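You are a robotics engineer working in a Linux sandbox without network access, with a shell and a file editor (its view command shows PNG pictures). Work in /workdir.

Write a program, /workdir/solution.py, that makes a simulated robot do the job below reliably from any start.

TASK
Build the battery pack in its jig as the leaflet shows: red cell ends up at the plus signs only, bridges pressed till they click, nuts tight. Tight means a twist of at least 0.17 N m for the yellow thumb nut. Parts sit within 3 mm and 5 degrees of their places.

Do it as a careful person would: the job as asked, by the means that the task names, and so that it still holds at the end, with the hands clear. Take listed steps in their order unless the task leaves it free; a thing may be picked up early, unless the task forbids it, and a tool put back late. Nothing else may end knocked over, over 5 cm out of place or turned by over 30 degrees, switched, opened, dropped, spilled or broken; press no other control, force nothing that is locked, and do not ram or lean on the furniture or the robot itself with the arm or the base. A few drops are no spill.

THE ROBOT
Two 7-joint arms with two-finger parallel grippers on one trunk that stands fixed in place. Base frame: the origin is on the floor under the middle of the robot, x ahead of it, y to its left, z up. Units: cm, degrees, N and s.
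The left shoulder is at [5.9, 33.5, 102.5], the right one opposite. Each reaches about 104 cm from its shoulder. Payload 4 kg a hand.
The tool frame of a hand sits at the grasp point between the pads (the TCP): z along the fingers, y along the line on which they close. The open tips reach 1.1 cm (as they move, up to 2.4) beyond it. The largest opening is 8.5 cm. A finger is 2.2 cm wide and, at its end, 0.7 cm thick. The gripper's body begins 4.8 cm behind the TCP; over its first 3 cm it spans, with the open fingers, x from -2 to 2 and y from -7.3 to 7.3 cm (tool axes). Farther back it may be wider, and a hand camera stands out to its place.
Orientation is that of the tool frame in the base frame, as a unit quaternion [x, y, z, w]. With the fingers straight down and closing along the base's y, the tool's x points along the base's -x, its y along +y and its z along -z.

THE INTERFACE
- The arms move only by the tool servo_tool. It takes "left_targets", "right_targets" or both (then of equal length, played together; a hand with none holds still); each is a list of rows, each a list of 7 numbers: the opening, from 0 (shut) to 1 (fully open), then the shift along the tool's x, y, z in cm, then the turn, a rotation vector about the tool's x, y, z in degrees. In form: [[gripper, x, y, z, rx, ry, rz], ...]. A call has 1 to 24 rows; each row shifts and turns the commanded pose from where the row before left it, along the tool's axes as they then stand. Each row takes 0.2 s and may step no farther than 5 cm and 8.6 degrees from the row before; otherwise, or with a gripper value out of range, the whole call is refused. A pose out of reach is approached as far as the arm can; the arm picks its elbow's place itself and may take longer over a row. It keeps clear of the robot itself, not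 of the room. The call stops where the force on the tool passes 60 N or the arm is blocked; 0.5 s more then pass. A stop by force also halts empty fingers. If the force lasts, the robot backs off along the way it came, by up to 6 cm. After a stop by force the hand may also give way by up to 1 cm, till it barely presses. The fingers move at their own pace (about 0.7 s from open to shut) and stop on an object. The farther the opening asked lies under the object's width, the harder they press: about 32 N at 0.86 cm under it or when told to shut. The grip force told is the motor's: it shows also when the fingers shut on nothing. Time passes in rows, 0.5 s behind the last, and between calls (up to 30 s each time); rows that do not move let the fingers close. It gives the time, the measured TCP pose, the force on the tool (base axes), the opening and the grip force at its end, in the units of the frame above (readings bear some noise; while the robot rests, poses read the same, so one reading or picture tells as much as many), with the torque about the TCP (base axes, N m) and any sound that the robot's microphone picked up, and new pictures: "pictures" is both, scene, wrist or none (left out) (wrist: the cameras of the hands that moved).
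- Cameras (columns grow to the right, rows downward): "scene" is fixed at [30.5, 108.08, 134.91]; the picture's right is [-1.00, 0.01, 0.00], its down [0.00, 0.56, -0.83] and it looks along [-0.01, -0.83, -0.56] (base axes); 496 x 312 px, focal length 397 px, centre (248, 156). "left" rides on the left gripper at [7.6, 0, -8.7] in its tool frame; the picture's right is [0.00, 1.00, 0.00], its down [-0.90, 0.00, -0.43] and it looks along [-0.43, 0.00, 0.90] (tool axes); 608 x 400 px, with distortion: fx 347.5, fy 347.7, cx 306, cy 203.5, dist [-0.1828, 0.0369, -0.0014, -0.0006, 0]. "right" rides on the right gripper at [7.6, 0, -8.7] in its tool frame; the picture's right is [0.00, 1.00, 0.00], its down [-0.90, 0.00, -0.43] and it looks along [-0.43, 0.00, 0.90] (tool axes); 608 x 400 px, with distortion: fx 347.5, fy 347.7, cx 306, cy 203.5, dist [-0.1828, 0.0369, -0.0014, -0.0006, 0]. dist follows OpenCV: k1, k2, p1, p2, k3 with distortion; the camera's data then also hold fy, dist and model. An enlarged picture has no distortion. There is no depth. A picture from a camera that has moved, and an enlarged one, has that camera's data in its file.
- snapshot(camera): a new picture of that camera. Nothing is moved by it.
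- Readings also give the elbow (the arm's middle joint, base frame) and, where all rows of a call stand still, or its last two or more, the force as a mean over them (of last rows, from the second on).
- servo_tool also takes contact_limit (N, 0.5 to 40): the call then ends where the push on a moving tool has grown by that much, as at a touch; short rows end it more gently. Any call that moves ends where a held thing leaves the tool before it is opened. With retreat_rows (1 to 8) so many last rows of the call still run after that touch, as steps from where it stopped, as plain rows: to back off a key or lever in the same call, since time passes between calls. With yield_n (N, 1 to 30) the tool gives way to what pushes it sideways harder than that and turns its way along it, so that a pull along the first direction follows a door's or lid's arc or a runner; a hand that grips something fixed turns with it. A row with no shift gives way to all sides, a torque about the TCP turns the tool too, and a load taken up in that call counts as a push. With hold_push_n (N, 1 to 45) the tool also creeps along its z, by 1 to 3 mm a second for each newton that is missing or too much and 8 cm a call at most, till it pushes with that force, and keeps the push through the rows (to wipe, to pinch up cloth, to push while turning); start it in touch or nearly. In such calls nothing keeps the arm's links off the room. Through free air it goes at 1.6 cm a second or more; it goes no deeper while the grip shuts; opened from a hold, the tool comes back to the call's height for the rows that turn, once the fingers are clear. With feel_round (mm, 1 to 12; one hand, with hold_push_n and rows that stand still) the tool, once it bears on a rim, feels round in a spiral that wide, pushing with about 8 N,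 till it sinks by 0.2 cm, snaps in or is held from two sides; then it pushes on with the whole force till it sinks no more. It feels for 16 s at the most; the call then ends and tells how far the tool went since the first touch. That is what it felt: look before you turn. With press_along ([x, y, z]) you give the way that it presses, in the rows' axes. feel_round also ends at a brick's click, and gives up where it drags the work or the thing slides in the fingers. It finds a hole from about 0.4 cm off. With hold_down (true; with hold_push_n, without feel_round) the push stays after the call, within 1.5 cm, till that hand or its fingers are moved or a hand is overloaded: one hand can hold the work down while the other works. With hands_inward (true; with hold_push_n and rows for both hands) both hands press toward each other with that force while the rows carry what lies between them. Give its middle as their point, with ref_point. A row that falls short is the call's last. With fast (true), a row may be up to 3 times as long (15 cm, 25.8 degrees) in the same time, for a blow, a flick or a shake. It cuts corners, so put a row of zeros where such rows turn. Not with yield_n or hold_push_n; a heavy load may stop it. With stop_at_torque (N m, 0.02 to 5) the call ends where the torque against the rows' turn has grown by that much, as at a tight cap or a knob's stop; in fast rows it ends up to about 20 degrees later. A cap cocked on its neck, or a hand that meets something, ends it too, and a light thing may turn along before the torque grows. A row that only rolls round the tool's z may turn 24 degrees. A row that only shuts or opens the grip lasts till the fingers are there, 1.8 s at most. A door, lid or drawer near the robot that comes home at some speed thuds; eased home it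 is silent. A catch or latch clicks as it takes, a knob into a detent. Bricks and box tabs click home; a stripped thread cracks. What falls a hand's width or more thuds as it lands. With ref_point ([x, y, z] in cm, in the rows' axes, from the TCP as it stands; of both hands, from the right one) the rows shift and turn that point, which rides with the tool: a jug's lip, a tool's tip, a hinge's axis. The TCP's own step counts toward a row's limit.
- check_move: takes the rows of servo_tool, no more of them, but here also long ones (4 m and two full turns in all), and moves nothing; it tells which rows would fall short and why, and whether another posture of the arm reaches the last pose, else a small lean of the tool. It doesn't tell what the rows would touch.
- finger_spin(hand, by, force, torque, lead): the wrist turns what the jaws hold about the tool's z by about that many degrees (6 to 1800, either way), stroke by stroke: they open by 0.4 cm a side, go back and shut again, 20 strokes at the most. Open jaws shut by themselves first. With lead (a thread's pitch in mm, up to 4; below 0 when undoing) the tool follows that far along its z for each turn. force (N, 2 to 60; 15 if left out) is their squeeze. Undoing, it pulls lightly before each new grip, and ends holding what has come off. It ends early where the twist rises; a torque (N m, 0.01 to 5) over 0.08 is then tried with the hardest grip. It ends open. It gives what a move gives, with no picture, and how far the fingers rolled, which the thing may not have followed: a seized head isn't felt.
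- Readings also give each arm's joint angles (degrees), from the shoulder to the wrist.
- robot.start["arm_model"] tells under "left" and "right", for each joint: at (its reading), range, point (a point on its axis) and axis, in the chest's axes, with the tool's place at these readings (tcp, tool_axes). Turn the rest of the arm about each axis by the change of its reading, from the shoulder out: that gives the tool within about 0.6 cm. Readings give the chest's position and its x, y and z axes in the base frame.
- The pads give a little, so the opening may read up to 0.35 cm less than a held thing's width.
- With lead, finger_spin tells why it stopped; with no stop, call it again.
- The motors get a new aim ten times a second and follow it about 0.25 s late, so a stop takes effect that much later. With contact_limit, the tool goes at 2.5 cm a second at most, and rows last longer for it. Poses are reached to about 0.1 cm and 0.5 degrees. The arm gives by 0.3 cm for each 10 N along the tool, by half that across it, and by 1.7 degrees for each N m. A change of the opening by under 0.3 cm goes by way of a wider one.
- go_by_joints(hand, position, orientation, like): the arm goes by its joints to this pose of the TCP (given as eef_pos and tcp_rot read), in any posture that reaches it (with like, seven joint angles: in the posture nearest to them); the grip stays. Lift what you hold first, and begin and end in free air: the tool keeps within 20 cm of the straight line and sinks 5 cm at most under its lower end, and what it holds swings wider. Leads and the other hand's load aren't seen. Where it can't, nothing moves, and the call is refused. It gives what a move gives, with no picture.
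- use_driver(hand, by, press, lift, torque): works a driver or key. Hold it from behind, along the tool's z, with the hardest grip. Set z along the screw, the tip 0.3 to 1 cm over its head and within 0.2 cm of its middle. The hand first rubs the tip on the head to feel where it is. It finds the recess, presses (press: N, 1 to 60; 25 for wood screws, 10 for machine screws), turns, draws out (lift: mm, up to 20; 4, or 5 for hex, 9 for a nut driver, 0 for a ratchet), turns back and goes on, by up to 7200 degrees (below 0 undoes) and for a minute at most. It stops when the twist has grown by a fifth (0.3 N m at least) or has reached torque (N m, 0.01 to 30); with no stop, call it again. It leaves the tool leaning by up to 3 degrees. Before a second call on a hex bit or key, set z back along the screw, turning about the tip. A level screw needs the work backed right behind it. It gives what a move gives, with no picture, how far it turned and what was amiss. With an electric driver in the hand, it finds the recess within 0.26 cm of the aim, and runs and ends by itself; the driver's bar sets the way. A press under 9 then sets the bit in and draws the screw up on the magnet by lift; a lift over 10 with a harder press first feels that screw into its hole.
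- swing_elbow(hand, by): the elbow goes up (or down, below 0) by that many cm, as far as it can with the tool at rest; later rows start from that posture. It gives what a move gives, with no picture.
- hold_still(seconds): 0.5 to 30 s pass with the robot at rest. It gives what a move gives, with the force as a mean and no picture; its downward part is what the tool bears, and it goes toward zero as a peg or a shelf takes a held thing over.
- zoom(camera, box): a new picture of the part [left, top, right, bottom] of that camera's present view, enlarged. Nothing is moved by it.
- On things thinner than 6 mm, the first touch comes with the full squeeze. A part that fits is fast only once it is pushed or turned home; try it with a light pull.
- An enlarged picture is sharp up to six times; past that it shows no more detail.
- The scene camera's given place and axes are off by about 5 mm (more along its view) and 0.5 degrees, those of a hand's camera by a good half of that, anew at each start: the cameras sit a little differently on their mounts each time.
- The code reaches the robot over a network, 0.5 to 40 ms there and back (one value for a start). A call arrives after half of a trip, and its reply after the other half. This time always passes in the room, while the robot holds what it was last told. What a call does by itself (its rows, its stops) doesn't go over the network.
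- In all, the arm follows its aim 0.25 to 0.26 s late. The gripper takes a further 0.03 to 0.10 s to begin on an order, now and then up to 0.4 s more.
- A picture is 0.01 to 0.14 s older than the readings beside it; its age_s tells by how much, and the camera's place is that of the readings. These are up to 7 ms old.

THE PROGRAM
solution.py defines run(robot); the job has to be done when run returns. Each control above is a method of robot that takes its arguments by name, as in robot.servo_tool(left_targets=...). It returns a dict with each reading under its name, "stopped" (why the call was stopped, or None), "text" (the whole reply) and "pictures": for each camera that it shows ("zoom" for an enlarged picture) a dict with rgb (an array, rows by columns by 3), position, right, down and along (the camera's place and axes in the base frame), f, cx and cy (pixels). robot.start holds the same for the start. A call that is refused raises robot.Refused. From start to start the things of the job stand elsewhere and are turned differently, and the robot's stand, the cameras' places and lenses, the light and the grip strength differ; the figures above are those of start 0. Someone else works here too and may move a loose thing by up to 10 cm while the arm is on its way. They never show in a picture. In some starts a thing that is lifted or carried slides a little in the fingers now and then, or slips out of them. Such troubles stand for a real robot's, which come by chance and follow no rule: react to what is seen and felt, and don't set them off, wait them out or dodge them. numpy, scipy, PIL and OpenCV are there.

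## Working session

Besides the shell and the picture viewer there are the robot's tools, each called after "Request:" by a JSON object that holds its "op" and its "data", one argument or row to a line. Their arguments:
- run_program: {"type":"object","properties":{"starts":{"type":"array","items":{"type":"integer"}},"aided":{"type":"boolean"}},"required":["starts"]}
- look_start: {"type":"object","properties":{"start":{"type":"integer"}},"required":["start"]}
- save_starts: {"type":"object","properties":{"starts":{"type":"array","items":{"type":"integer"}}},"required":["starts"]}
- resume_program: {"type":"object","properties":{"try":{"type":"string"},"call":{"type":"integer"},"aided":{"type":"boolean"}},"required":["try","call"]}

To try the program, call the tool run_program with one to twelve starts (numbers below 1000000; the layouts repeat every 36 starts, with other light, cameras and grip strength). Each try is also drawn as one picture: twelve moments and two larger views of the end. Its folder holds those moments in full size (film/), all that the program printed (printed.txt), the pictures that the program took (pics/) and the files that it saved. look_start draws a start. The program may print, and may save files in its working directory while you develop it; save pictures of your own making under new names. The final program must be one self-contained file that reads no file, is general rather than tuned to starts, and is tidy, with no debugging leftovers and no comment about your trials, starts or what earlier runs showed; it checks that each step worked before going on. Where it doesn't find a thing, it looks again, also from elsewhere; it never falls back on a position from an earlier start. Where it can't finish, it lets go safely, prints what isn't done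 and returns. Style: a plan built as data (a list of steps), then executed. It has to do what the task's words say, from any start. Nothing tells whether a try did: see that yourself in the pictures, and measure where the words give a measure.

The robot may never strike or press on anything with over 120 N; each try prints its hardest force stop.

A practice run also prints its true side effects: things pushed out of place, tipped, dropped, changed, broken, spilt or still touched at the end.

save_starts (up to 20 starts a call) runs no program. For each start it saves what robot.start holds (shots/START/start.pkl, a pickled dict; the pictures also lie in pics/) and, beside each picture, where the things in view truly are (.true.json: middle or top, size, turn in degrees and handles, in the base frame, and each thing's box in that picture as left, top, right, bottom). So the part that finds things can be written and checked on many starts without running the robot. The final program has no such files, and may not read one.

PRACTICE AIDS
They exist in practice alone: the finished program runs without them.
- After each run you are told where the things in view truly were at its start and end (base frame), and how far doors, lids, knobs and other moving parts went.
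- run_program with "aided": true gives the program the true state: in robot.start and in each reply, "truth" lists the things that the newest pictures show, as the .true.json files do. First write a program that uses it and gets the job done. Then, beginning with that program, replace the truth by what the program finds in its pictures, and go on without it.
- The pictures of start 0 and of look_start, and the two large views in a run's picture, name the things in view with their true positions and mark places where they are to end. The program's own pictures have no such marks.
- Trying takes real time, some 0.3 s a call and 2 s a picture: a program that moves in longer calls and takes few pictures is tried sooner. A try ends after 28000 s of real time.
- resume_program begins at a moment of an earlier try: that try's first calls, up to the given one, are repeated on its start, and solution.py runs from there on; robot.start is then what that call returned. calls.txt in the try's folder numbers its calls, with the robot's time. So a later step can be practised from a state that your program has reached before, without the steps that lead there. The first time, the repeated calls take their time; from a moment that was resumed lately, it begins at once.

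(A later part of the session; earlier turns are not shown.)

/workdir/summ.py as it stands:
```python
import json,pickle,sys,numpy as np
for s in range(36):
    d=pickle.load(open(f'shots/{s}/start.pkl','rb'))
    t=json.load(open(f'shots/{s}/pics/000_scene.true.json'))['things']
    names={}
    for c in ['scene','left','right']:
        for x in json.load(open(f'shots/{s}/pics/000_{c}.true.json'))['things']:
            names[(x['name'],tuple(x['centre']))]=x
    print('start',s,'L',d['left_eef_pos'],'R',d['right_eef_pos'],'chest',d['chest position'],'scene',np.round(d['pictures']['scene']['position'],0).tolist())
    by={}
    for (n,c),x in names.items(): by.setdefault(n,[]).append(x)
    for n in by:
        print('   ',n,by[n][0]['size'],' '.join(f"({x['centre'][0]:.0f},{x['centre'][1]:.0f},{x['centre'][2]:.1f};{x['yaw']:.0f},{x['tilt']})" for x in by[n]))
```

View /workdir/sheet_scene.png

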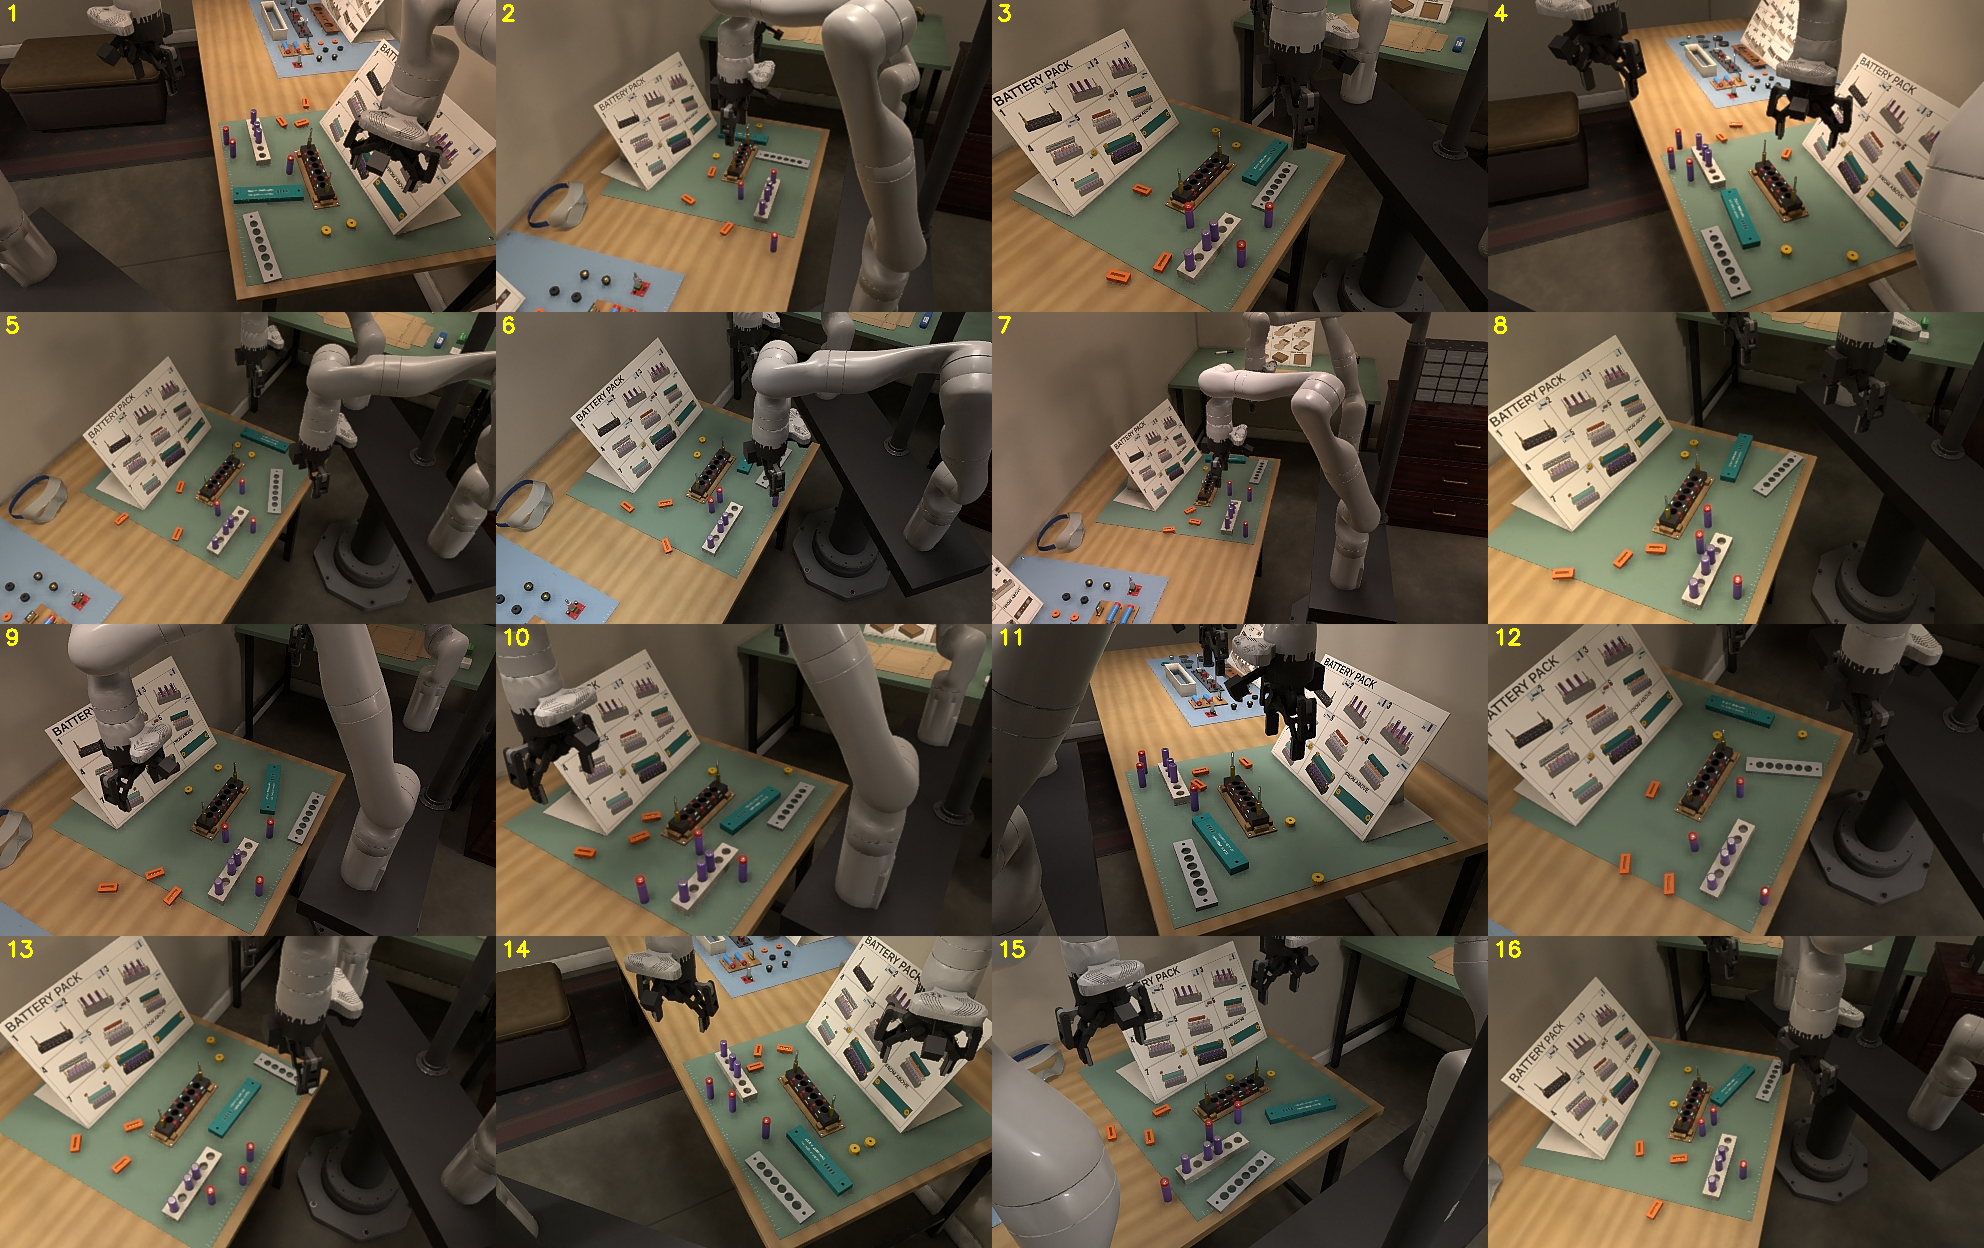

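View /workdir/sheet_left.png

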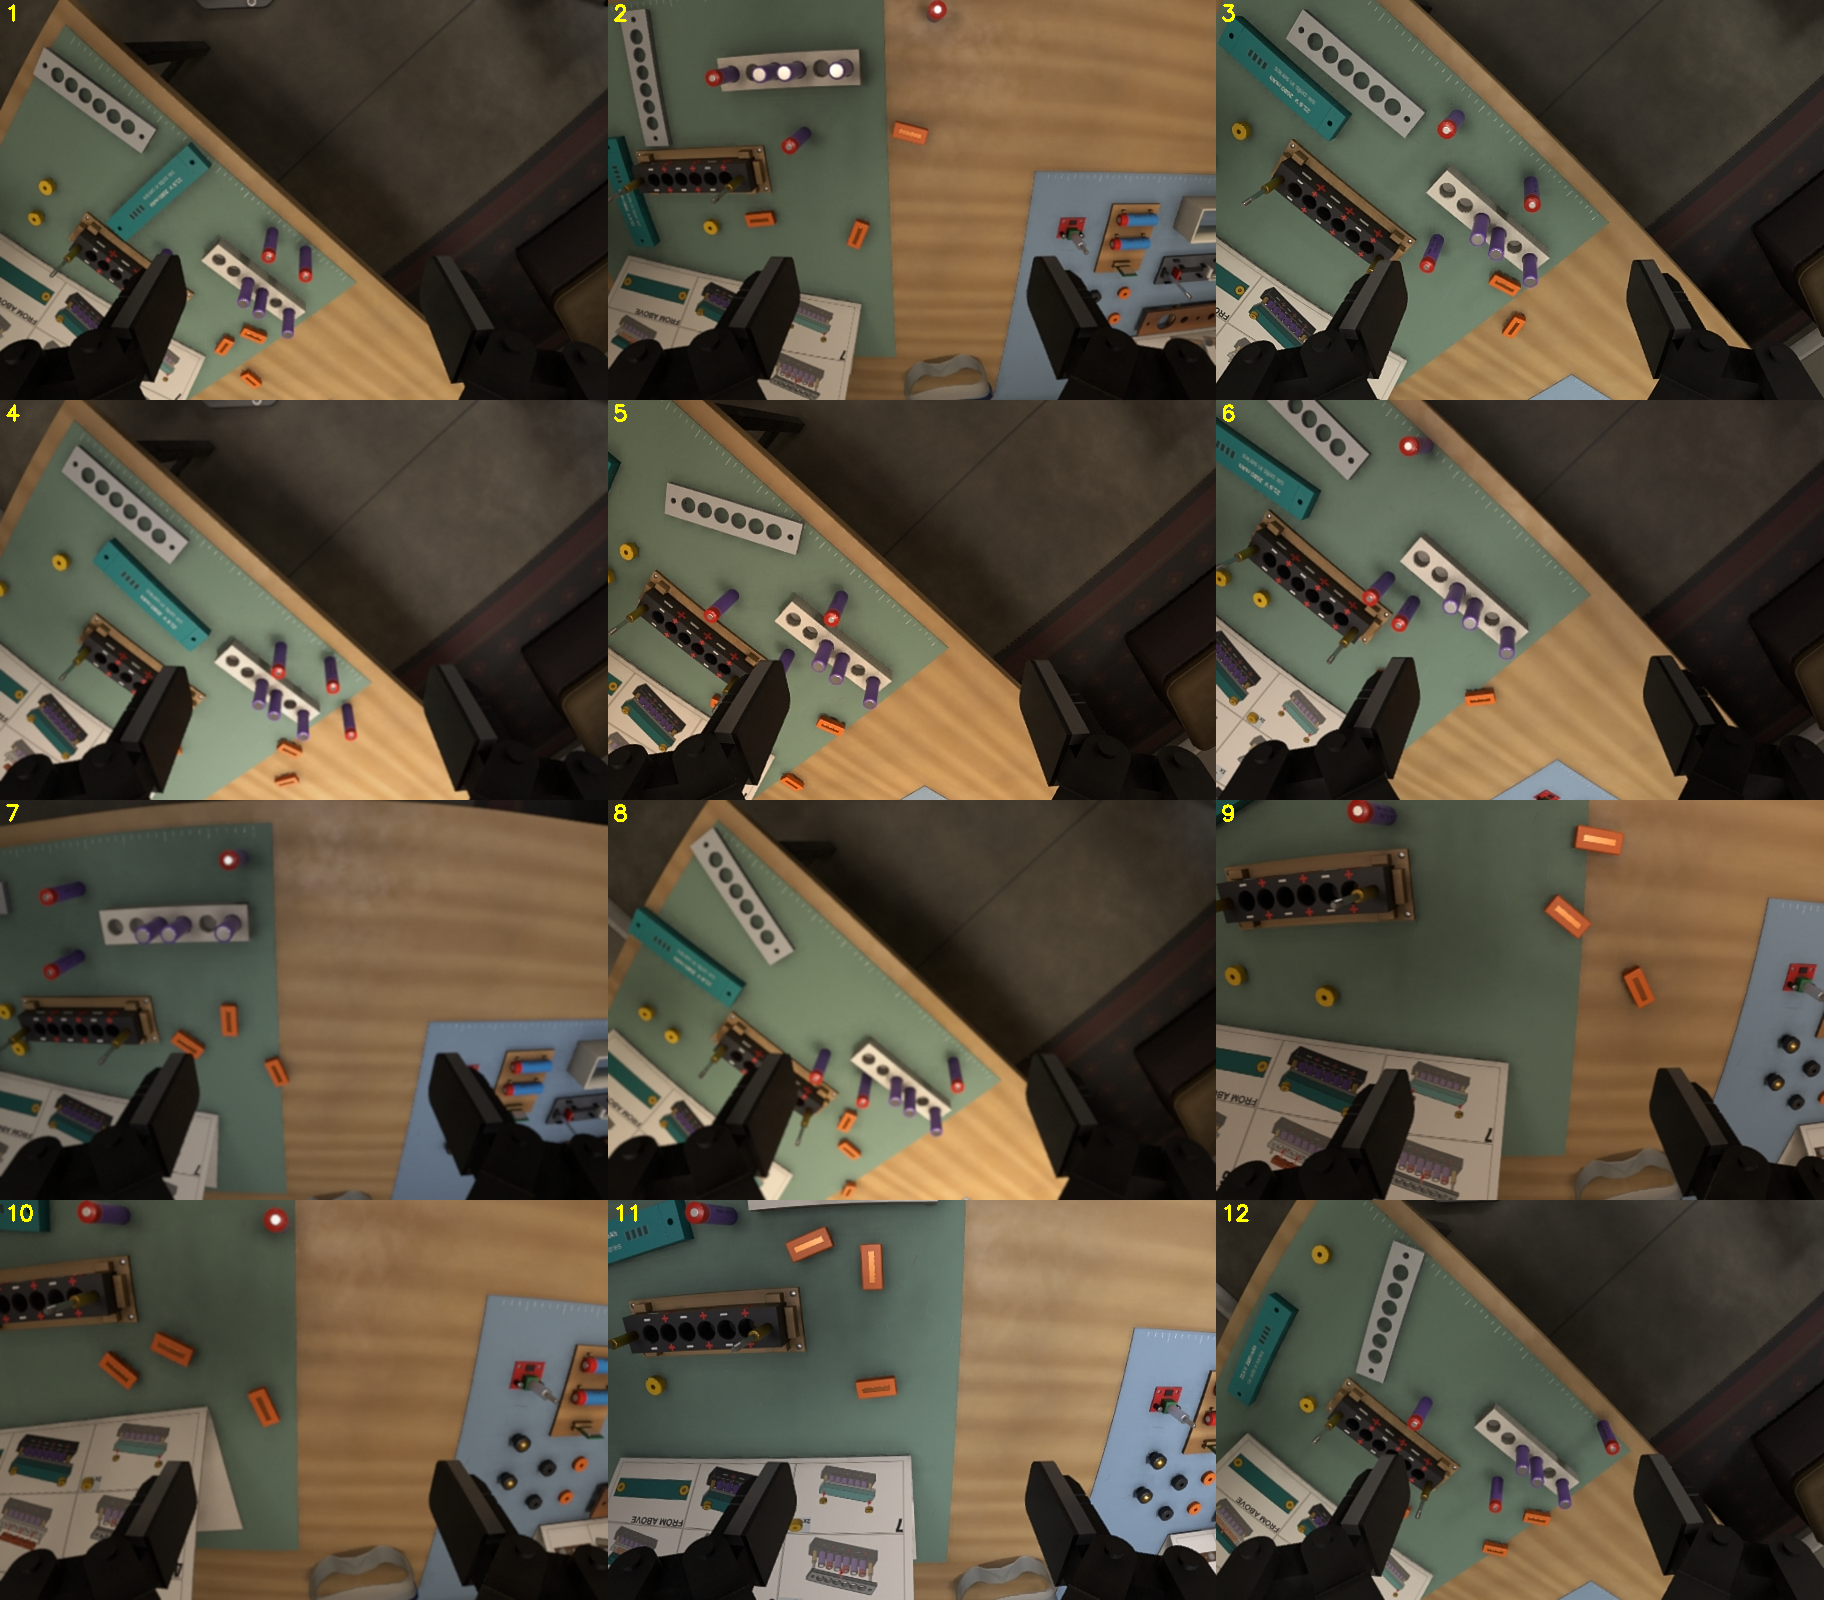

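```bash
cd /workdir; cat > solution.py <<'E'
import numpy as np, os, sys, time, pickle
from scipy.spatial.transform import Rotation as Rot
from PIL import Image
def run(robot):
    print(os.getcwd(), sys.version, [x for x in dir(robot) if not x.startswith('_')])
    print(robot.start.get('truth'))
    def z(cam,box,name):
        r=robot.zoom(camera=cam,box=box)
        p=r['pictures']['zoom']
        print(name,{k:(v if k!='rgb' else v.shape) for k,v in p.items()}, r.keys(), r['text'])
        Image.fromarray(p['rgb']).save(name+'.png')
    z('scene',[0,20,220,225],'leaf')
    for i,b in enumerate([[0,60,90,150],[50,45,140,135],[100,25,190,115],[20,110,110,200],[70,85,160,175],[120,65,210,155],[40,140,130,230],[100,110,200,200]]):
        z('scene',b,f'leaf{i}')
    z('scene',[160,120,260,220],'base')
    z('left',[0,120,220,300],'lz')
E
```

```text
(no output)
```

Request:
{"op": "run_program", "data": {
  "starts": [3],
  "aided": true
}}

```text
start 3: the program ran to its end; ended at 1 s after 11 calls; force stops 0; side effects: none; picture: runs/003_start3/film.png
truly, at the start (base frame, cm): purple cell middle [66.5, 9.8, 77.4], turned -109.0 degrees; purple cell middle [68.2, 22.3, 77.8], turned -135.0 degrees; purple cell middle [58.2, 22.4, 77.4], turned -133.0 degrees; purple cell middle [64.3, 18.3, 77.8], turned -135.0 degrees; purple cell middle [50.0, 13.9, 77.4], turned -66.0 degrees; purple cell middle [62.3, 16.3, 77.8], turned -135.0 degrees; cell spacer middle [44.4, 2.4, 74.7], turned -133.0 degrees; pack hood middle [44.2, -6.7, 75.1], turned -135.0 degrees; link bridge middle [81.8, 19.9, 74.7], turned -29.0 degrees; link bridge middle [73.3, 18.8, 74.9], turned 56.0 degrees; link bridge middle [75.9, -3.5, 74.9], turned 139.0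 degrees; yellow thumb nut middle [50.1, -15.0, 74.9], turned 112.0 degrees; yellow thumb nut middle [54.1, -23.3, 74.9], turned -148.0 degrees; pack base middle [61.5, -2.8, 79.9], turned -135.0 degrees
truly, at the end (base frame, cm): purple cell middle [66.5, 9.8, 77.4], turned -109.0 degrees; purple cell middle [68.2, 22.3, 77.8], turned -135.0 degrees; purple cell middle [58.2, 22.4, 77.4], turned -133.0 degrees; purple cell middle [64.3, 18.3, 77.8], turned -135.0 degrees; purple cell middle [50.0, 13.9, 77.4], turned -66.0 degrees; purple cell middle [62.3, 16.3, 77.8], turned -135.0 degrees; cell spacer middle [44.4, 2.4, 74.7], turned -133.0 degrees; pack hood middle [44.2, -6.7, 75.1], turned -135.0 degrees; link bridge middle [81.8, 19.9, 74.7], turned -29.0 degrees; link bridge middle [73.3, 18.8, 74.9], turned 56.0 degrees; link bridge middle [75.9, -3.5, 74.9], turned 139.0 degrees; yellow thumb nut middle [50.1, -15.0, 74.9], turned 112.0 degrees; yellow thumb nut middle [54.1, -23.3, 74.9], turned -148.0 degrees; pack base middle [61.5, -2.8, 79.9], turned -135.0 degrees
times; it has an f, cx and cy of its own
leaf4 {'position': array([ 70.62,  72.37, 141.1 ]), 'right': array([-0.9706,  0.2407,  0.    ]), 'down': array([ 0.1486,  0.5992, -0.7867]), 'along': array([-0.1894, -0.7635, -0.6174]), 'f': 1419.1, 'cx': 709.1, 'cy': 246.1, 'age_s': 0.036, 'rgb': (312, 496, 3)} dict_keys(['stopped', 'text', '3.47 times; it has an f, cx and cy of its own', 'truth', 'pictures']) 3.47 times; it has an f, cx and cy of its own
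leaf5 {'position': array([ 70.62,  72.37, 141.1 ]), 'right': array([-0.9706,  0.2407,  0.    ]), 'down': array([ 0.1486,  0.5992, -0.7867]), 'along': array([-0.1894, -0.7635, -0.6174]), 'f': 1419.1, 'cx': 535.7, 'cy': 315.5, 'age_s': 0.06, 'rgb': (312, 496, 3)} dict_keys(['stopped', 'text', '3.47 times; it has an f, cx and cy of its own', 'truth', 'pictures']) 3.47 times; it has an f, cx and cy of its own
leaf6 {'position': array([ 70.62,  72.37, 141.1 ]), 'right': array([-0.9706,  0.2407,  0.    ]), 'down': array([ 0.1486,  0.5992, -0.7867]), 'along': array([-0.1894, -0.7635, -0.6174]), 'f': 1419.1, 'cx': 813.1, 'cy': 55.5, 'age_s': 0.084, 'rgb': (312, 496, 3)} dict_keys(['stopped', 'text', '3.47 times; it has an f, cx and cy of its own', 'truth', 'pictures']) 3.47 times; it has an f, cx and cy of its own
leaf7 {'position': array([ 70.62,  72.37, 141.1 ]), 'right': array([-0.9706,  0.2407,  0.    ]), 'down': array([ 0.1486,  0.5992, -0.7867]), 'along': array([-0.1894, -0.7635, -0.6174]), 'f': 1419.1, 'cx': 587.7, 'cy': 159.5, 'age_s': 0.041, 'rgb': (312, 496, 3)} dict_keys(['stopped', 'text', '3.47 times; it has an f, cx and cy of its own', 'truth', 'pictures']) 3.47 times; it has an f, cx and cy of its own
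base {'position': array([ 70.62,  72.37, 141.1 ]), 'right': array([-0.9706,  0.2407,  0.    ]), 'down': array([ 0.1486,  0.5992, -0.7867]), 'along': array([-0.1894, -0.7635, -0.6174]), 'f': 1277.1, 'cx': 366.6, 'cy': 112.3, 'age_s': 0.064, 'rgb': (312, 496, 3)} dict_keys(['stopped', 'text', '3.12 times; it has an f, cx and cy of its own', 'truth', 'pictures']) 3.12 times; it has an f, cx and cy of its own
lz {'position': array([ 42.47,  21.13, 113.76]), 'right': array([-0.0011,  1.    ,  0.0017]), 'down': array([9.022e-01, 3.000e-04, 4.312e-01]), 'along': array([ 0.4312,  0.002 , -0.9022]), 'f': 639.0, 'cx': 722.1, 'cy': 182.0, 'age_s': 0.045, 'rgb': (397, 608, 3)} dict_keys(['stopped', 'text', '1.84 times; it has an f, cx and cy of its own', 'truth', 'pictures']) 1.84 times; it has an f, cx and cy of its own
```

```bash
cd /workdir; ls -R runs | head -60; head -c 1500 runs/003_start3/printed.txt; cat runs/003_start3/calls.txt
```

```text
runs:
003_start3

runs/003_start3:
base.png
calls.txt
film
film.png
leaf.png
leaf0.png
leaf1.png
leaf2.png
leaf3.png
leaf4.png
leaf5.png
leaf6.png
leaf7.png
lz.png
pics
printed.txt
solution.py

runs/003_start3/film:
00_0s.png
01_0s.png
02_0s.png
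03_0s.png
04_0s.png
05_0s.png
06_1s.png
07_1s.png
08_1s.png
09_1s.png
10_1s.png
11_1s.png

runs/003_start3/pics:
000_left.json
000_left.png
000_right.json
000_right.png
000_scene.json
000_scene.png
001_zoom.json
001_zoom.png
002_zoom.json
002_zoom.png
003_zoom.json
003_zoom.png
004_zoom.json
004_zoom.png
005_zoom.json
005_zoom.png
006_zoom.json
006_zoom.png
007_zoom.json
007_zoom.png
008_zoom.json
008_zoom.png
009_zoom.json
/workdir/runs/003_start3 3.13.15 (main, Aug  5 2026, 12:25:43) [GCC 15.3.0] ['Refused', 'start']
[{'name': 'purple cell', 'centre': [66.5, 9.8, 77.4], 'size': [1.8, 1.8, 6.5], 'yaw': -109.0, 'tilt': 0, 'foot_top_z': [74.2, 80.7]}, {'name': 'purple cell', 'centre': [68.2, 22.3, 77.8], 'size': [1.8, 1.8, 6.5], 'yaw': -135.0, 'tilt': 180, 'foot_top_z': [74.6, 81.1]}, {'name': 'purple cell', 'centre': [58.2, 22.4, 77.4], 'size': [1.8, 1.8, 6.5], 'yaw': -133.0, 'tilt': 0, 'foot_top_z': [74.2, 80.7]}, {'name': 'purple cell', 'centre': [64.3, 18.3, 77.8], 'size': [1.8, 1.8, 6.5], 'yaw': -135.0, 'tilt': 180, 'foot_top_z': [74.6, 81.1]}, {'name': 'purple cell', 'centre': [50.0, 13.9, 77.4], 'size': [1.8, 1.8, 6.5], 'yaw': -66.0, 'tilt': 0, 'foot_top_z': [74.2, 80.7]}, {'name': 'purple cell', 'centre': [62.3, 16.3, 77.8], 'size': [1.8, 1.8, 6.5], 'yaw': -135.0, 'tilt': 180, 'foot_top_z': [74.6, 81.1]}, {'name': 'cell spacer', 'centre': [44.4, 2.4, 74.7], 'size': [18.0, 4.0, 1.0], 'yaw': -133.0, 'tilt': 0, 'foot_top_z': [74.2, 75.2]}, {'name': 'pack hood', 'centre': [44.2, -6.7, 75.1], 'size': [18.0, 4.0, 1.8], 'yaw': -135.0, 'tilt': 0, 'foot_top_z': [74.2, 76.0]}, {'name': 'link bridge', 'centre': [81.8, 19.9, 74.7], 'size': [4.3, 2.0, 1.5], 'yaw': -29.0, 'tilt': 0, 'foot_top_z': [74.0, 75.5]}, {'name': 'link bridge', 'centre': [73.3, 18.8, 74.9], 'size': [4.3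, 2.0, 1.5], 'yaw': 56.0, 'tilt': 0, 'foot_top_z': [74.2, 75.7]}, {'name': 'link bridge', 'centre': [75.9, -3.5, 74.9], 'size': 1 0.0 s zoom
2 0.1 s zoom
3 0.2 s zoom
4 0.3 s zoom
5 0.4 s zoom
6 0.5 s zoom
7 0.6 s zoom
8 0.7 s zoom
9 0.8 s zoom
10 0.9 s zoom
11 1.0 s zoom
```

```bash
cd /workdir; mkdir -p dev; cat > dev/xlib.py <<'E'
import numpy as np, os, sys, time, pickle, json
from scipy.spatial.transform import Rotation as Rot, Slerp
from PIL import Image
np.set_printoptions(precision=2,suppress=True,linewidth=200)
def down(yaw,tilt=0.0):
    """yaw 0: closing along base y, camera toward -x. tilt>0: fingers point forward (away from camera side)"""
    return (Rot.from_euler('z',yaw,degrees=True)*Rot.from_euler('y',180-tilt,degrees=True)).as_matrix()
class X:
    def __init__(s,robot):
        s.r=robot; s.last=dict(robot.start); s.g={h:min(1,robot.start[h+'_finger_gap']/8.5) for h in('left','right')}; s.n=0
    def upd(s,r):
        s.last.update(r); return r
    def pose(s,h):
        return np.array(s.last[h+'_eef_pos'],float),Rot.from_quat(s.last[h+'_tcp_rot']).as_matrix()
    def rows(s,h,p1,R1=None,g=None,step=4.5,ang=8.0,fr=None):
        p0,R0=fr or s.pose(h)
        if R1 is None: R1=R0
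        if g is None: g=s.g[h]
        rv=Rot.from_matrix(R0.T@R1).as_rotvec(degrees=True)
        d=np.array(p1,float)-p0
        n=max(1,int(np.ceil(max(np.linalg.norm(d)/step,np.linalg.norm(rv)/ang))))
        out=[];R=R0
        for i in range(n):
            out.append([g,*(R.T@d/n),*(rv/n)])
            R=R@Rot.from_rotvec(rv/n,degrees=True).as_matrix()
        return [[float(x) for x in r] for r in out]
    def servo(s,h,rows,**k):
        for i in range(0,len(rows),24):
            r=s.upd(s.r.servo_tool(**{h+'_targets':rows[i:i+24]},**k))
            s.g[h]=rows[-1][0]
            if r['stopped']: break
        return r
    def show(s,h,tag,r=None):
        L=s.last;p,R=s.pose(h)
        print(f"{tag}: t={L['t']} p={p} z={R[:,2]*57.3} yaw={np.degrees(np.arctan2(-R[0,1],R[1,1])):.1f} F={L[h+'_ft_force']} T={L[h+'_torque']} gap={L[h+'_finger_gap']} gf={L[h+'_finger_force']} q={L[h+'_joint angles']} stop={L['stopped']}")
        if r is not None:
            ex=[l for l in r['text'].split('\n') if not l.startswith(('left_','right_','t:','chest'))]
            if ex: print('    ',' | '.join(ex))
    def go(s,h,p,R=None,g=None,step=4.5,tag='go',**k):
        r=s.servo(h,s.rows(h,p,R,g,step),**k); s.show(h,tag+str(np.array(p,float)),r); return r
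    def grip(s,h,g,**k):
        r=s.servo(h,[[g,0,0,0,0,0,0]],**k); s.show(h,f'grip {g}',r); return r
    def save(s,name,p):
        Image.fromarray(p['rgb']).save(name+'.png'); pickle.dump(p,open(name+'.pkl','wb'))
    def snap(s,cam,name):
        r=s.r.snapshot(camera=cam); p=r['pictures'][cam]; p['truth']=r.get('truth'); s.save(name,p); return p
    def zoom(s,cam,box,name):
        r=s.r.zoom(camera=cam,box=[int(b) for b in box]); p=r['pictures']['zoom']; p['truth']=r.get('truth'); s.save(name,p); return p
CAM=np.array([7.6,0,-8.7])
def view_pose(target,yaw,dist,tilt=-25.5):
    R=down(yaw,tilt); along=R@np.array([-0.43,0,0.903])
    return np.array(target)-dist*along-R@CAM,R
E
cat > solution.py <<'E'
import sys; sys.path.insert(0,'/workdir/dev')
from xlib import *
def run(robot):
    x=X(robot)
    # start 11: base (50.5,-3.5), leaflet ahead
    for t in robot.start['truth']:
        if t['name']=='leaflet': print(t); c=np.array(t['centre'])
    p,R=view_pose(c+[-3,0,0],0,42,tilt=35)
    x.go('right',[45,-35,108]); 
    x.go('left',p,R)
    x.snap('left','leaf')
    k=0
    for j in range(3):
      for i in range(3):
        x.zoom('left',[110+i*130,60+j*90,110+i*130+150,60+j*90+100],f'leaf{k}');k+=1
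    b=np.array([50.5,-3.5,77])
    p,R=view_pose(b,0,28,tilt=-25.5); x.go('left',p,R); x.snap('left','base_top'); x.zoom('left',[154,100,458,300],'base_topz')
    p,R=view_pose(b+[0,0,2],0,28,tilt=10); x.go('left',p,R); x.snap('left','base_s'); x.zoom('left',[154,100,458,300],'base_sz')
E
python3 summ.py | grep -A9 "start 11 "
```

```text
start 11 L [51.13, 18.37, 101.38] R [49.23, -23.06, 101.48] chest [-0.01, 0.0, 102.5] scene [20.0, -78.0, 133.0]
    purple cell [1.8, 1.8, 6.5] (32,21,77.4;110,0) (38,19,77.8;-90,180) (40,0,77.4;-151,0) (38,13,77.8;-90,180) (30,14,77.4;-122,0) (38,11,77.8;-90,180)
    cell spacer [18.0, 4.0, 1.0] (34,-20,74.7;89,0)
    pack hood [18.0, 4.0, 1.8] (41,-13,75.1;98,0)
    link bridge [4.3, 2.0, 1.5] (45,14,74.9;-180,0) (43,9,74.9;-71,0) (58,14,74.9;-84,0)
    yellow thumb nut [2.3, 2.3, 1.4] (54,-30,74.9;-51,0) (57,-13,74.9;-62,0)
    pack base [18.0, 4.0, 10.3] (50,-4,79.9;-90,0)
    leaflet [42.0, 19.3, 26.5] (78,-2,87.5;-88,0)
    amplifier board [4.0, 3.4, 6.1] (60,50,77.3;-90,0)
start 12 L [43.06, 16.14, 108.49] R [51.58, -17.12, 103.29] chest [-0.01, 0.01, 102.48] scene [72.0, 52.0, 160.0]
```

Request:
{"op": "run_program", "data": {
  "starts": [11],
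  "aided": true
}}

```text
start 11: the program ran to its end; ended at 9 s after 18 calls; force stops 0; side effects: none; picture: runs/004_start11/film.png
truly, at the start (base frame, cm): purple cell middle [31.8, 20.7, 77.4], turned 110.0 degrees; purple cell middle [37.5, 19.0, 77.8], turned -90.0 degrees; purple cell middle [39.6, 0.2, 77.4], turned -151.0 degrees; purple cell middle [37.5, 13.4, 77.8], turned -90.0 degrees; purple cell middle [30.2, 14.5, 77.4], turned -122.0 degrees; purple cell middle [37.5, 10.6, 77.8], turned -90.0 degrees; cell spacer middle [33.6, -19.5, 74.7], turned 89.0 degrees; pack hood middle [40.7, -13.4, 75.1], turned 98.0 degrees; link bridge middle [45.3, 14.5, 74.9], turned -180.0 degrees; link bridge middle [43.0, 8.6, 74.9], turned -71.0 degrees; link bridge middle [57.9, 14.4, 74.9], turned -84.0 degrees; yellow thumb nut middle [54.4, -30.0, 74.9], turned -51.0 degrees; yellow thumb nut middle [57.4, -12.9, 74.9], turned -62.0 degrees; pack base middle [50.5, -3.5, 79.9], turned -90.0 degrees; leaflet middle [77.5, -2.5, 87.5], turned -88.0 degrees; amplifier board middle [59.9, 50.5, 77.3], turned -90.0 degrees
truly, at the end (base frame, cm): purple cell middle [31.8, 20.7, 77.4], turned 110.0 degrees; purple cell middle [37.5, 19.0, 77.8], turned -90.0 degrees; purple cell middle [39.6, 0.2, 77.4], turned -151.0 degrees; purple cell middle [37.5, 13.4, 77.8], turned -90.0 degrees; purple cell middle [30.2, 14.5, 77.4], turned -122.0 degrees; purple cell middle [37.5, 10.6, 77.8], turned -90.0 degrees; cell spacer middle [33.6, -19.5, 74.7], turned 89.0 degrees; pack hood middle [40.7, -13.4, 75.1], turned 98.0 degrees; link bridge middle [45.3, 14.5, 74.9], turned -180.0 degrees; link bridge middle [43.0, 8.6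, 74.9], turned -71.0 degrees; link bridge middle [57.9, 14.4, 74.9], turned -84.0 degrees; yellow thumb nut middle [54.4, -30.0, 74.9], turned -51.0 degrees; yellow thumb nut middle [57.4, -12.9, 74.9], turned -62.0 degrees; pack base middle [50.5, -3.5, 79.9], turned -90.0 degrees; leaflet middle [77.5, -2.5, 87.5], turned -88.0 degrees
{'name': 'leaflet', 'centre': [77.5, -2.5, 87.5], 'size': [42.0, 19.3, 26.5], 'yaw': -88.0, 'tilt': 0, 'foot_top_z': [74.2, 100.7]}
go[ 45. -35. 108.]: t=1.4 p=[ 44.85 -34.98 108.02] z=[  0.23   0.23 -57.3 ] yaw=0.0 F=[-0.4, 0.0, -0.4] T=[-0.02, 0.0, 0.01] gap=8.51 gf=0.1 q=[-51.2, 23.6, -70.7, 86.8, 22.2, 85.1, 160.2] stop=None
     right joints allow a turn about the tool's z of: [360.0, -50.0]
go[ 49.17  -2.5  105.44]: t=2.9 p=[ 49.19  -2.22 105.4 ] z=[ 32.7    0.11 -47.05] yaw=0.0 F=[0.3, 0.3, -0.9] T=[-0.01, -0.05, -0.01] gap=8.52 gf=0.1 q=[26.1, 25.1, -41.1, 90.1, 54.0, 63.5, 95.3] stop=None
     left joints allow a turn about the tool's z of: [90.0, -290.0]
go[53.63 -3.5  93.88]: t=6.8 p=[53.58 -3.68 94.21] z=[-22.56  -0.22 -52.67] yaw=0.0 F=[0.2, -0.7, 0.0] T=[-0.01, 0.02, 0.01] gap=8.52 gf=0.0 q=[28.0, 69.7, -36.1, 13.8, 18.8, 117.1, 139.0] stop=None
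     left hand out of reach, approached as far as the arm can: row 8 (row 8: joint 6 at its end (1 is at the shoulder); short by 0.4 cm and 2.0 degrees) | left joints allow a turn about the tool's z of: [40.0, -320.0]
go[43.25 -3.5  94.56]: t=9.0 p=[43.29 -3.38 94.69] z=[  9.93   0.12 -56.43] yaw=0.1 F=[2.0, 1.1, -0.5] T=[-0.05, 0.11, -0.01] gap=8.52 gf=0.1 q=[27.6, 33.4, -34.1, 86.8, 30.1, 62.3, 109.9] stop=None
     left joints allow a turn about the tool's z of: [90.0, -360.0]
```

```bash
cd /workdir; cat > dev/mont.py <<'E'
import sys,cv2,numpy as np
out=sys.argv[1];nc=int(sys.argv[2]);sc=float(sys.argv[3])
ims=[cv2.imread(f) for f in sys.argv[4:]]
h=max(i.shape[0] for i in ims);w=max(i.shape[1] for i in ims)
res=[]
for f,i in zip(sys.argv[4:],ims):
    a=np.zeros((h,w,3),np.uint8);a[:i.shape[0],:i.shape[1]]=i
    a=cv2.resize(a,None,fx=sc,fy=sc,interpolation=cv2.INTER_AREA if sc<1 else cv2.INTER_CUBIC)
    cv2.putText(a,'/'.join(f.split('/')[-2:])[:-4],(3,12),0,0.4,(0,255,255),1);res.append(a)
while len(res)%nc: res.append(np.zeros_like(res[0]))
cv2.imwrite(out,np.vstack([np.hstack(res[i:i+nc]) for i in range(0,len(res),nc)]))
E
cd runs/004_start11; python3 ../../dev/mont.py /workdir/m.png 3 1 leaf{8,7,6,5,4,3,2,1,0}.png; python3 -c "
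import cv2
a=cv2.imread('/workdir/m.png'); cv2.imwrite('/workdir/m.png',a)"; python3 ../../dev/mont.py /workdir/m2.png 2 1 leaf.png base_top.png base_topz.png base_sz.png
```

```text
(no output)
```

View /workdir/m2.png

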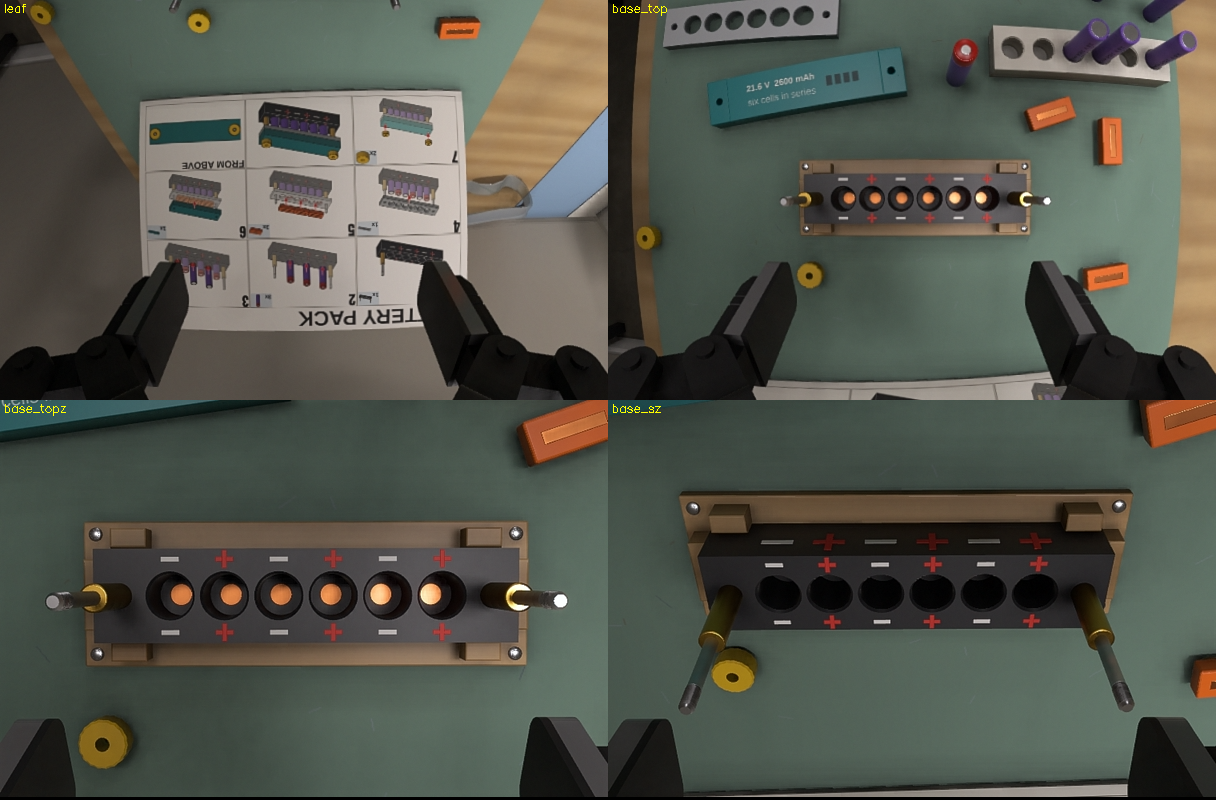

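```bash
cd /workdir; cat > solution.py <<'E'
import sys; sys.path.insert(0,'/workdir/dev')
from xlib import *
def run(robot):
    x=X(robot)
    for t in robot.start['truth']:
        if t['name']=='leaflet': c=np.array(t['centre'])
    p,R=view_pose(c+[-3,0,0],0,42,tilt=35)
    x.go('right',[45,-35,108]); 
    p,R=view_pose(c+[-1,0,3],0,44,tilt=35)
    x.go('left',p,R)
    pic=x.snap('left','leaf')
    import cv2
    k=0
    # panel centres in leaflet plane
    for j in range(3):
      for i in range(3):
        u=410-i*102; v=250-j*66
        x.zoom('left',[u-60,v-42,u+60,v+42],f'leaf{k}');k+=1
E
```

```text
(no output)
```

Request:
{"op": "run_program", "data": {
  "starts": [11]
}}

```text
start 11: the program crashed; ended at 0 s after 0 calls; force stops 0; side effects: none; picture: runs/005_start11/film.png
truly, at the start (base frame, cm): purple cell middle [31.8, 20.7, 77.4], turned 110.0 degrees; purple cell middle [37.5, 19.0, 77.8], turned -90.0 degrees; purple cell middle [39.6, 0.2, 77.4], turned -151.0 degrees; purple cell middle [37.5, 13.4, 77.8], turned -90.0 degrees; purple cell middle [30.2, 14.5, 77.4], turned -122.0 degrees; purple cell middle [37.5, 10.6, 77.8], turned -90.0 degrees; cell spacer middle [33.6, -19.5, 74.7], turned 89.0 degrees; pack hood middle [40.7, -13.4, 75.1], turned 98.0 degrees; link bridge middle [45.3, 14.5, 74.9], turned -180.0 degrees; link bridge middle [43.0, 8.6, 74.9], turned -71.0 degrees; link bridge middle [57.9, 14.4, 74.9], turned -84.0 degrees; yellow thumb nut middle [54.4, -30.0, 74.9], turned -51.0 degrees; yellow thumb nut middle [57.4, -12.9, 74.9], turned -62.0 degrees; pack base middle [50.5, -3.5, 79.9], turned -90.0 degrees; leaflet middle [77.5, -2.5, 87.5], turned -88.0 degrees; amplifier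 board middle [59.9, 50.5, 77.3], turned -90.0 degrees
truly, at the end (base frame, cm): purple cell middle [31.8, 20.7, 77.4], turned 110.0 degrees; purple cell middle [37.5, 19.0, 77.8], turned -90.0 degrees; purple cell middle [39.6, 0.2, 77.4], turned -151.0 degrees; purple cell middle [37.5, 13.4, 77.8], turned -90.0 degrees; purple cell middle [30.2, 14.5, 77.4], turned -122.0 degrees; purple cell middle [37.5, 10.6, 77.8], turned -90.0 degrees; cell spacer middle [33.6, -19.5, 74.7], turned 89.0 degrees; pack hood middle [40.7, -13.4, 75.1], turned 98.0 degrees; link bridge middle [45.3, 14.5, 74.9], turned -180.0 degrees; link bridge middle [43.0, 8.6, 74.9], turned -71.0 degrees; link bridge middle [57.9, 14.4, 74.9], turned -84.0 degrees; yellow thumb nut middle [54.4, -30.0, 74.9], turned -51.0 degrees; yellow thumb nut middle [57.4, -12.9, 74.9], turned -62.0 degrees; pack base middle [50.5, -3.5, 79.9], turned -90.0 degrees; leaflet middle [77.5, -2.5, 87.5], turned -88.0 degrees; amplifier board middle [59.9, 50.5, 77.3], turned -90.0 degrees
Traceback (most recent call last):
  File "solution.py", line 5, in run
    for t in robot.start['truth']:
             ~~~~~~~~~~~^^^^^^^^^
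KeyError: 'truth'
```

Request:
{"op": "run_program", "data": {
  "starts": [11],
  "aided": true
}}

```text
start 11: the program ran to its end; ended at 4 s after 12 calls; force stops 0; side effects: none; picture: runs/006_start11/film.png
truly, at the start (base frame, cm): purple cell middle [31.8, 20.7, 77.4], turned 110.0 degrees; purple cell middle [37.5, 19.0, 77.8], turned -90.0 degrees; purple cell middle [39.6, 0.2, 77.4], turned -151.0 degrees; purple cell middle [37.5, 13.4, 77.8], turned -90.0 degrees; purple cell middle [30.2, 14.5, 77.4], turned -122.0 degrees; purple cell middle [37.5, 10.6, 77.8], turned -90.0 degrees; cell spacer middle [33.6, -19.5, 74.7], turned 89.0 degrees; pack hood middle [40.7, -13.4, 75.1], turned 98.0 degrees; link bridge middle [45.3, 14.5, 74.9], turned -180.0 degrees; link bridge middle [43.0, 8.6, 74.9], turned -71.0 degrees; link bridge middle [57.9, 14.4, 74.9], turned -84.0 degrees; yellow thumb nut middle [54.4, -30.0, 74.9], turned -51.0 degrees; yellow thumb nut middle [57.4, -12.9, 74.9], turned -62.0 degrees; pack base middle [50.5, -3.5, 79.9], turned -90.0 degrees; leaflet middle [77.5, -2.5, 87.5], turned -88.0 degrees; amplifier board middle [59.9, 50.5, 77.3], turned -90.0 degrees
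truly, at the end (base frame, cm): purple cell middle [31.8, 20.7, 77.4], turned 110.0 degrees; purple cell middle [37.5, 19.0, 77.8], turned -90.0 degrees; purple cell middle [39.6, 0.2, 77.4], turned -151.0 degrees; purple cell middle [37.5, 13.4, 77.8], turned -90.0 degrees; purple cell middle [30.2, 14.5, 77.4], turned -122.0 degrees; purple cell middle [37.5, 10.6, 77.8], turned -90.0 degrees; cell spacer middle [33.6, -19.5, 74.7], turned 89.0 degrees; pack hood middle [40.7, -13.4, 75.1], turned 98.0 degrees; link bridge middle [45.3, 14.5, 74.9], turned -180.0 degrees; link bridge middle [43.0, 8.6, 74.9], turned -71.0 degrees; link bridge middle [57.9, 14.4, 74.9], turned -84.0 degrees; yellow thumb nut middle [54.4, -30.0, 74.9], turned -51.0 degrees; yellow thumb nut middle [57.4, -12.9, 74.9], turned -62.0 degrees; pack base middle [50.5, -3.5, 79.9], turned -90.0 degrees; leaflet middle [77.5, -2.5, 87.5], turned -88.0 degrees
go[ 45. -35. 108.]: t=1.3 p=[ 44.85 -35.02 108.01] z=[  0.23   0.23 -57.3 ] yaw=0.0 F=[-0.5, -0.1, -0.6] T=[-0.01, -0.01, 0.01] gap=8.51 gf=0.1 q=[-51.2, 23.6, -70.7, 86.8, 22.2, 85.1, 160.2] stop=None
     right joints allow a turn about the tool's z of: [360.0, -50.0]
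go[ 49.43  -2.5  109.43]: t=2.9 p=[ 49.5   -2.25 109.35] z=[ 32.7    0.   -47.05] yaw=-0.0 F=[0.5, 0.6, -1.0] T=[-0.04, -0.04, -0.03] gap=8.52 gf=0.1 q=[24.7, 23.8, -43.3, 84.6, 51.5, 68.2, 100.5] stop=None
     left joints allow a turn about the tool's z of: [80.0, -290.0]
```

```bash
cd /workdir/runs/006_start11; for k in 0 1 2 3 4 5 6 7 8; do python3 -c "
import cv2
cv2.imwrite('r$k.png',cv2.imread('leaf$k.png')[::-1,::-1])"; done; python3 ../../dev/mont.py /workdir/m.png 3 1 r?.png
```

```text
(no output)
```

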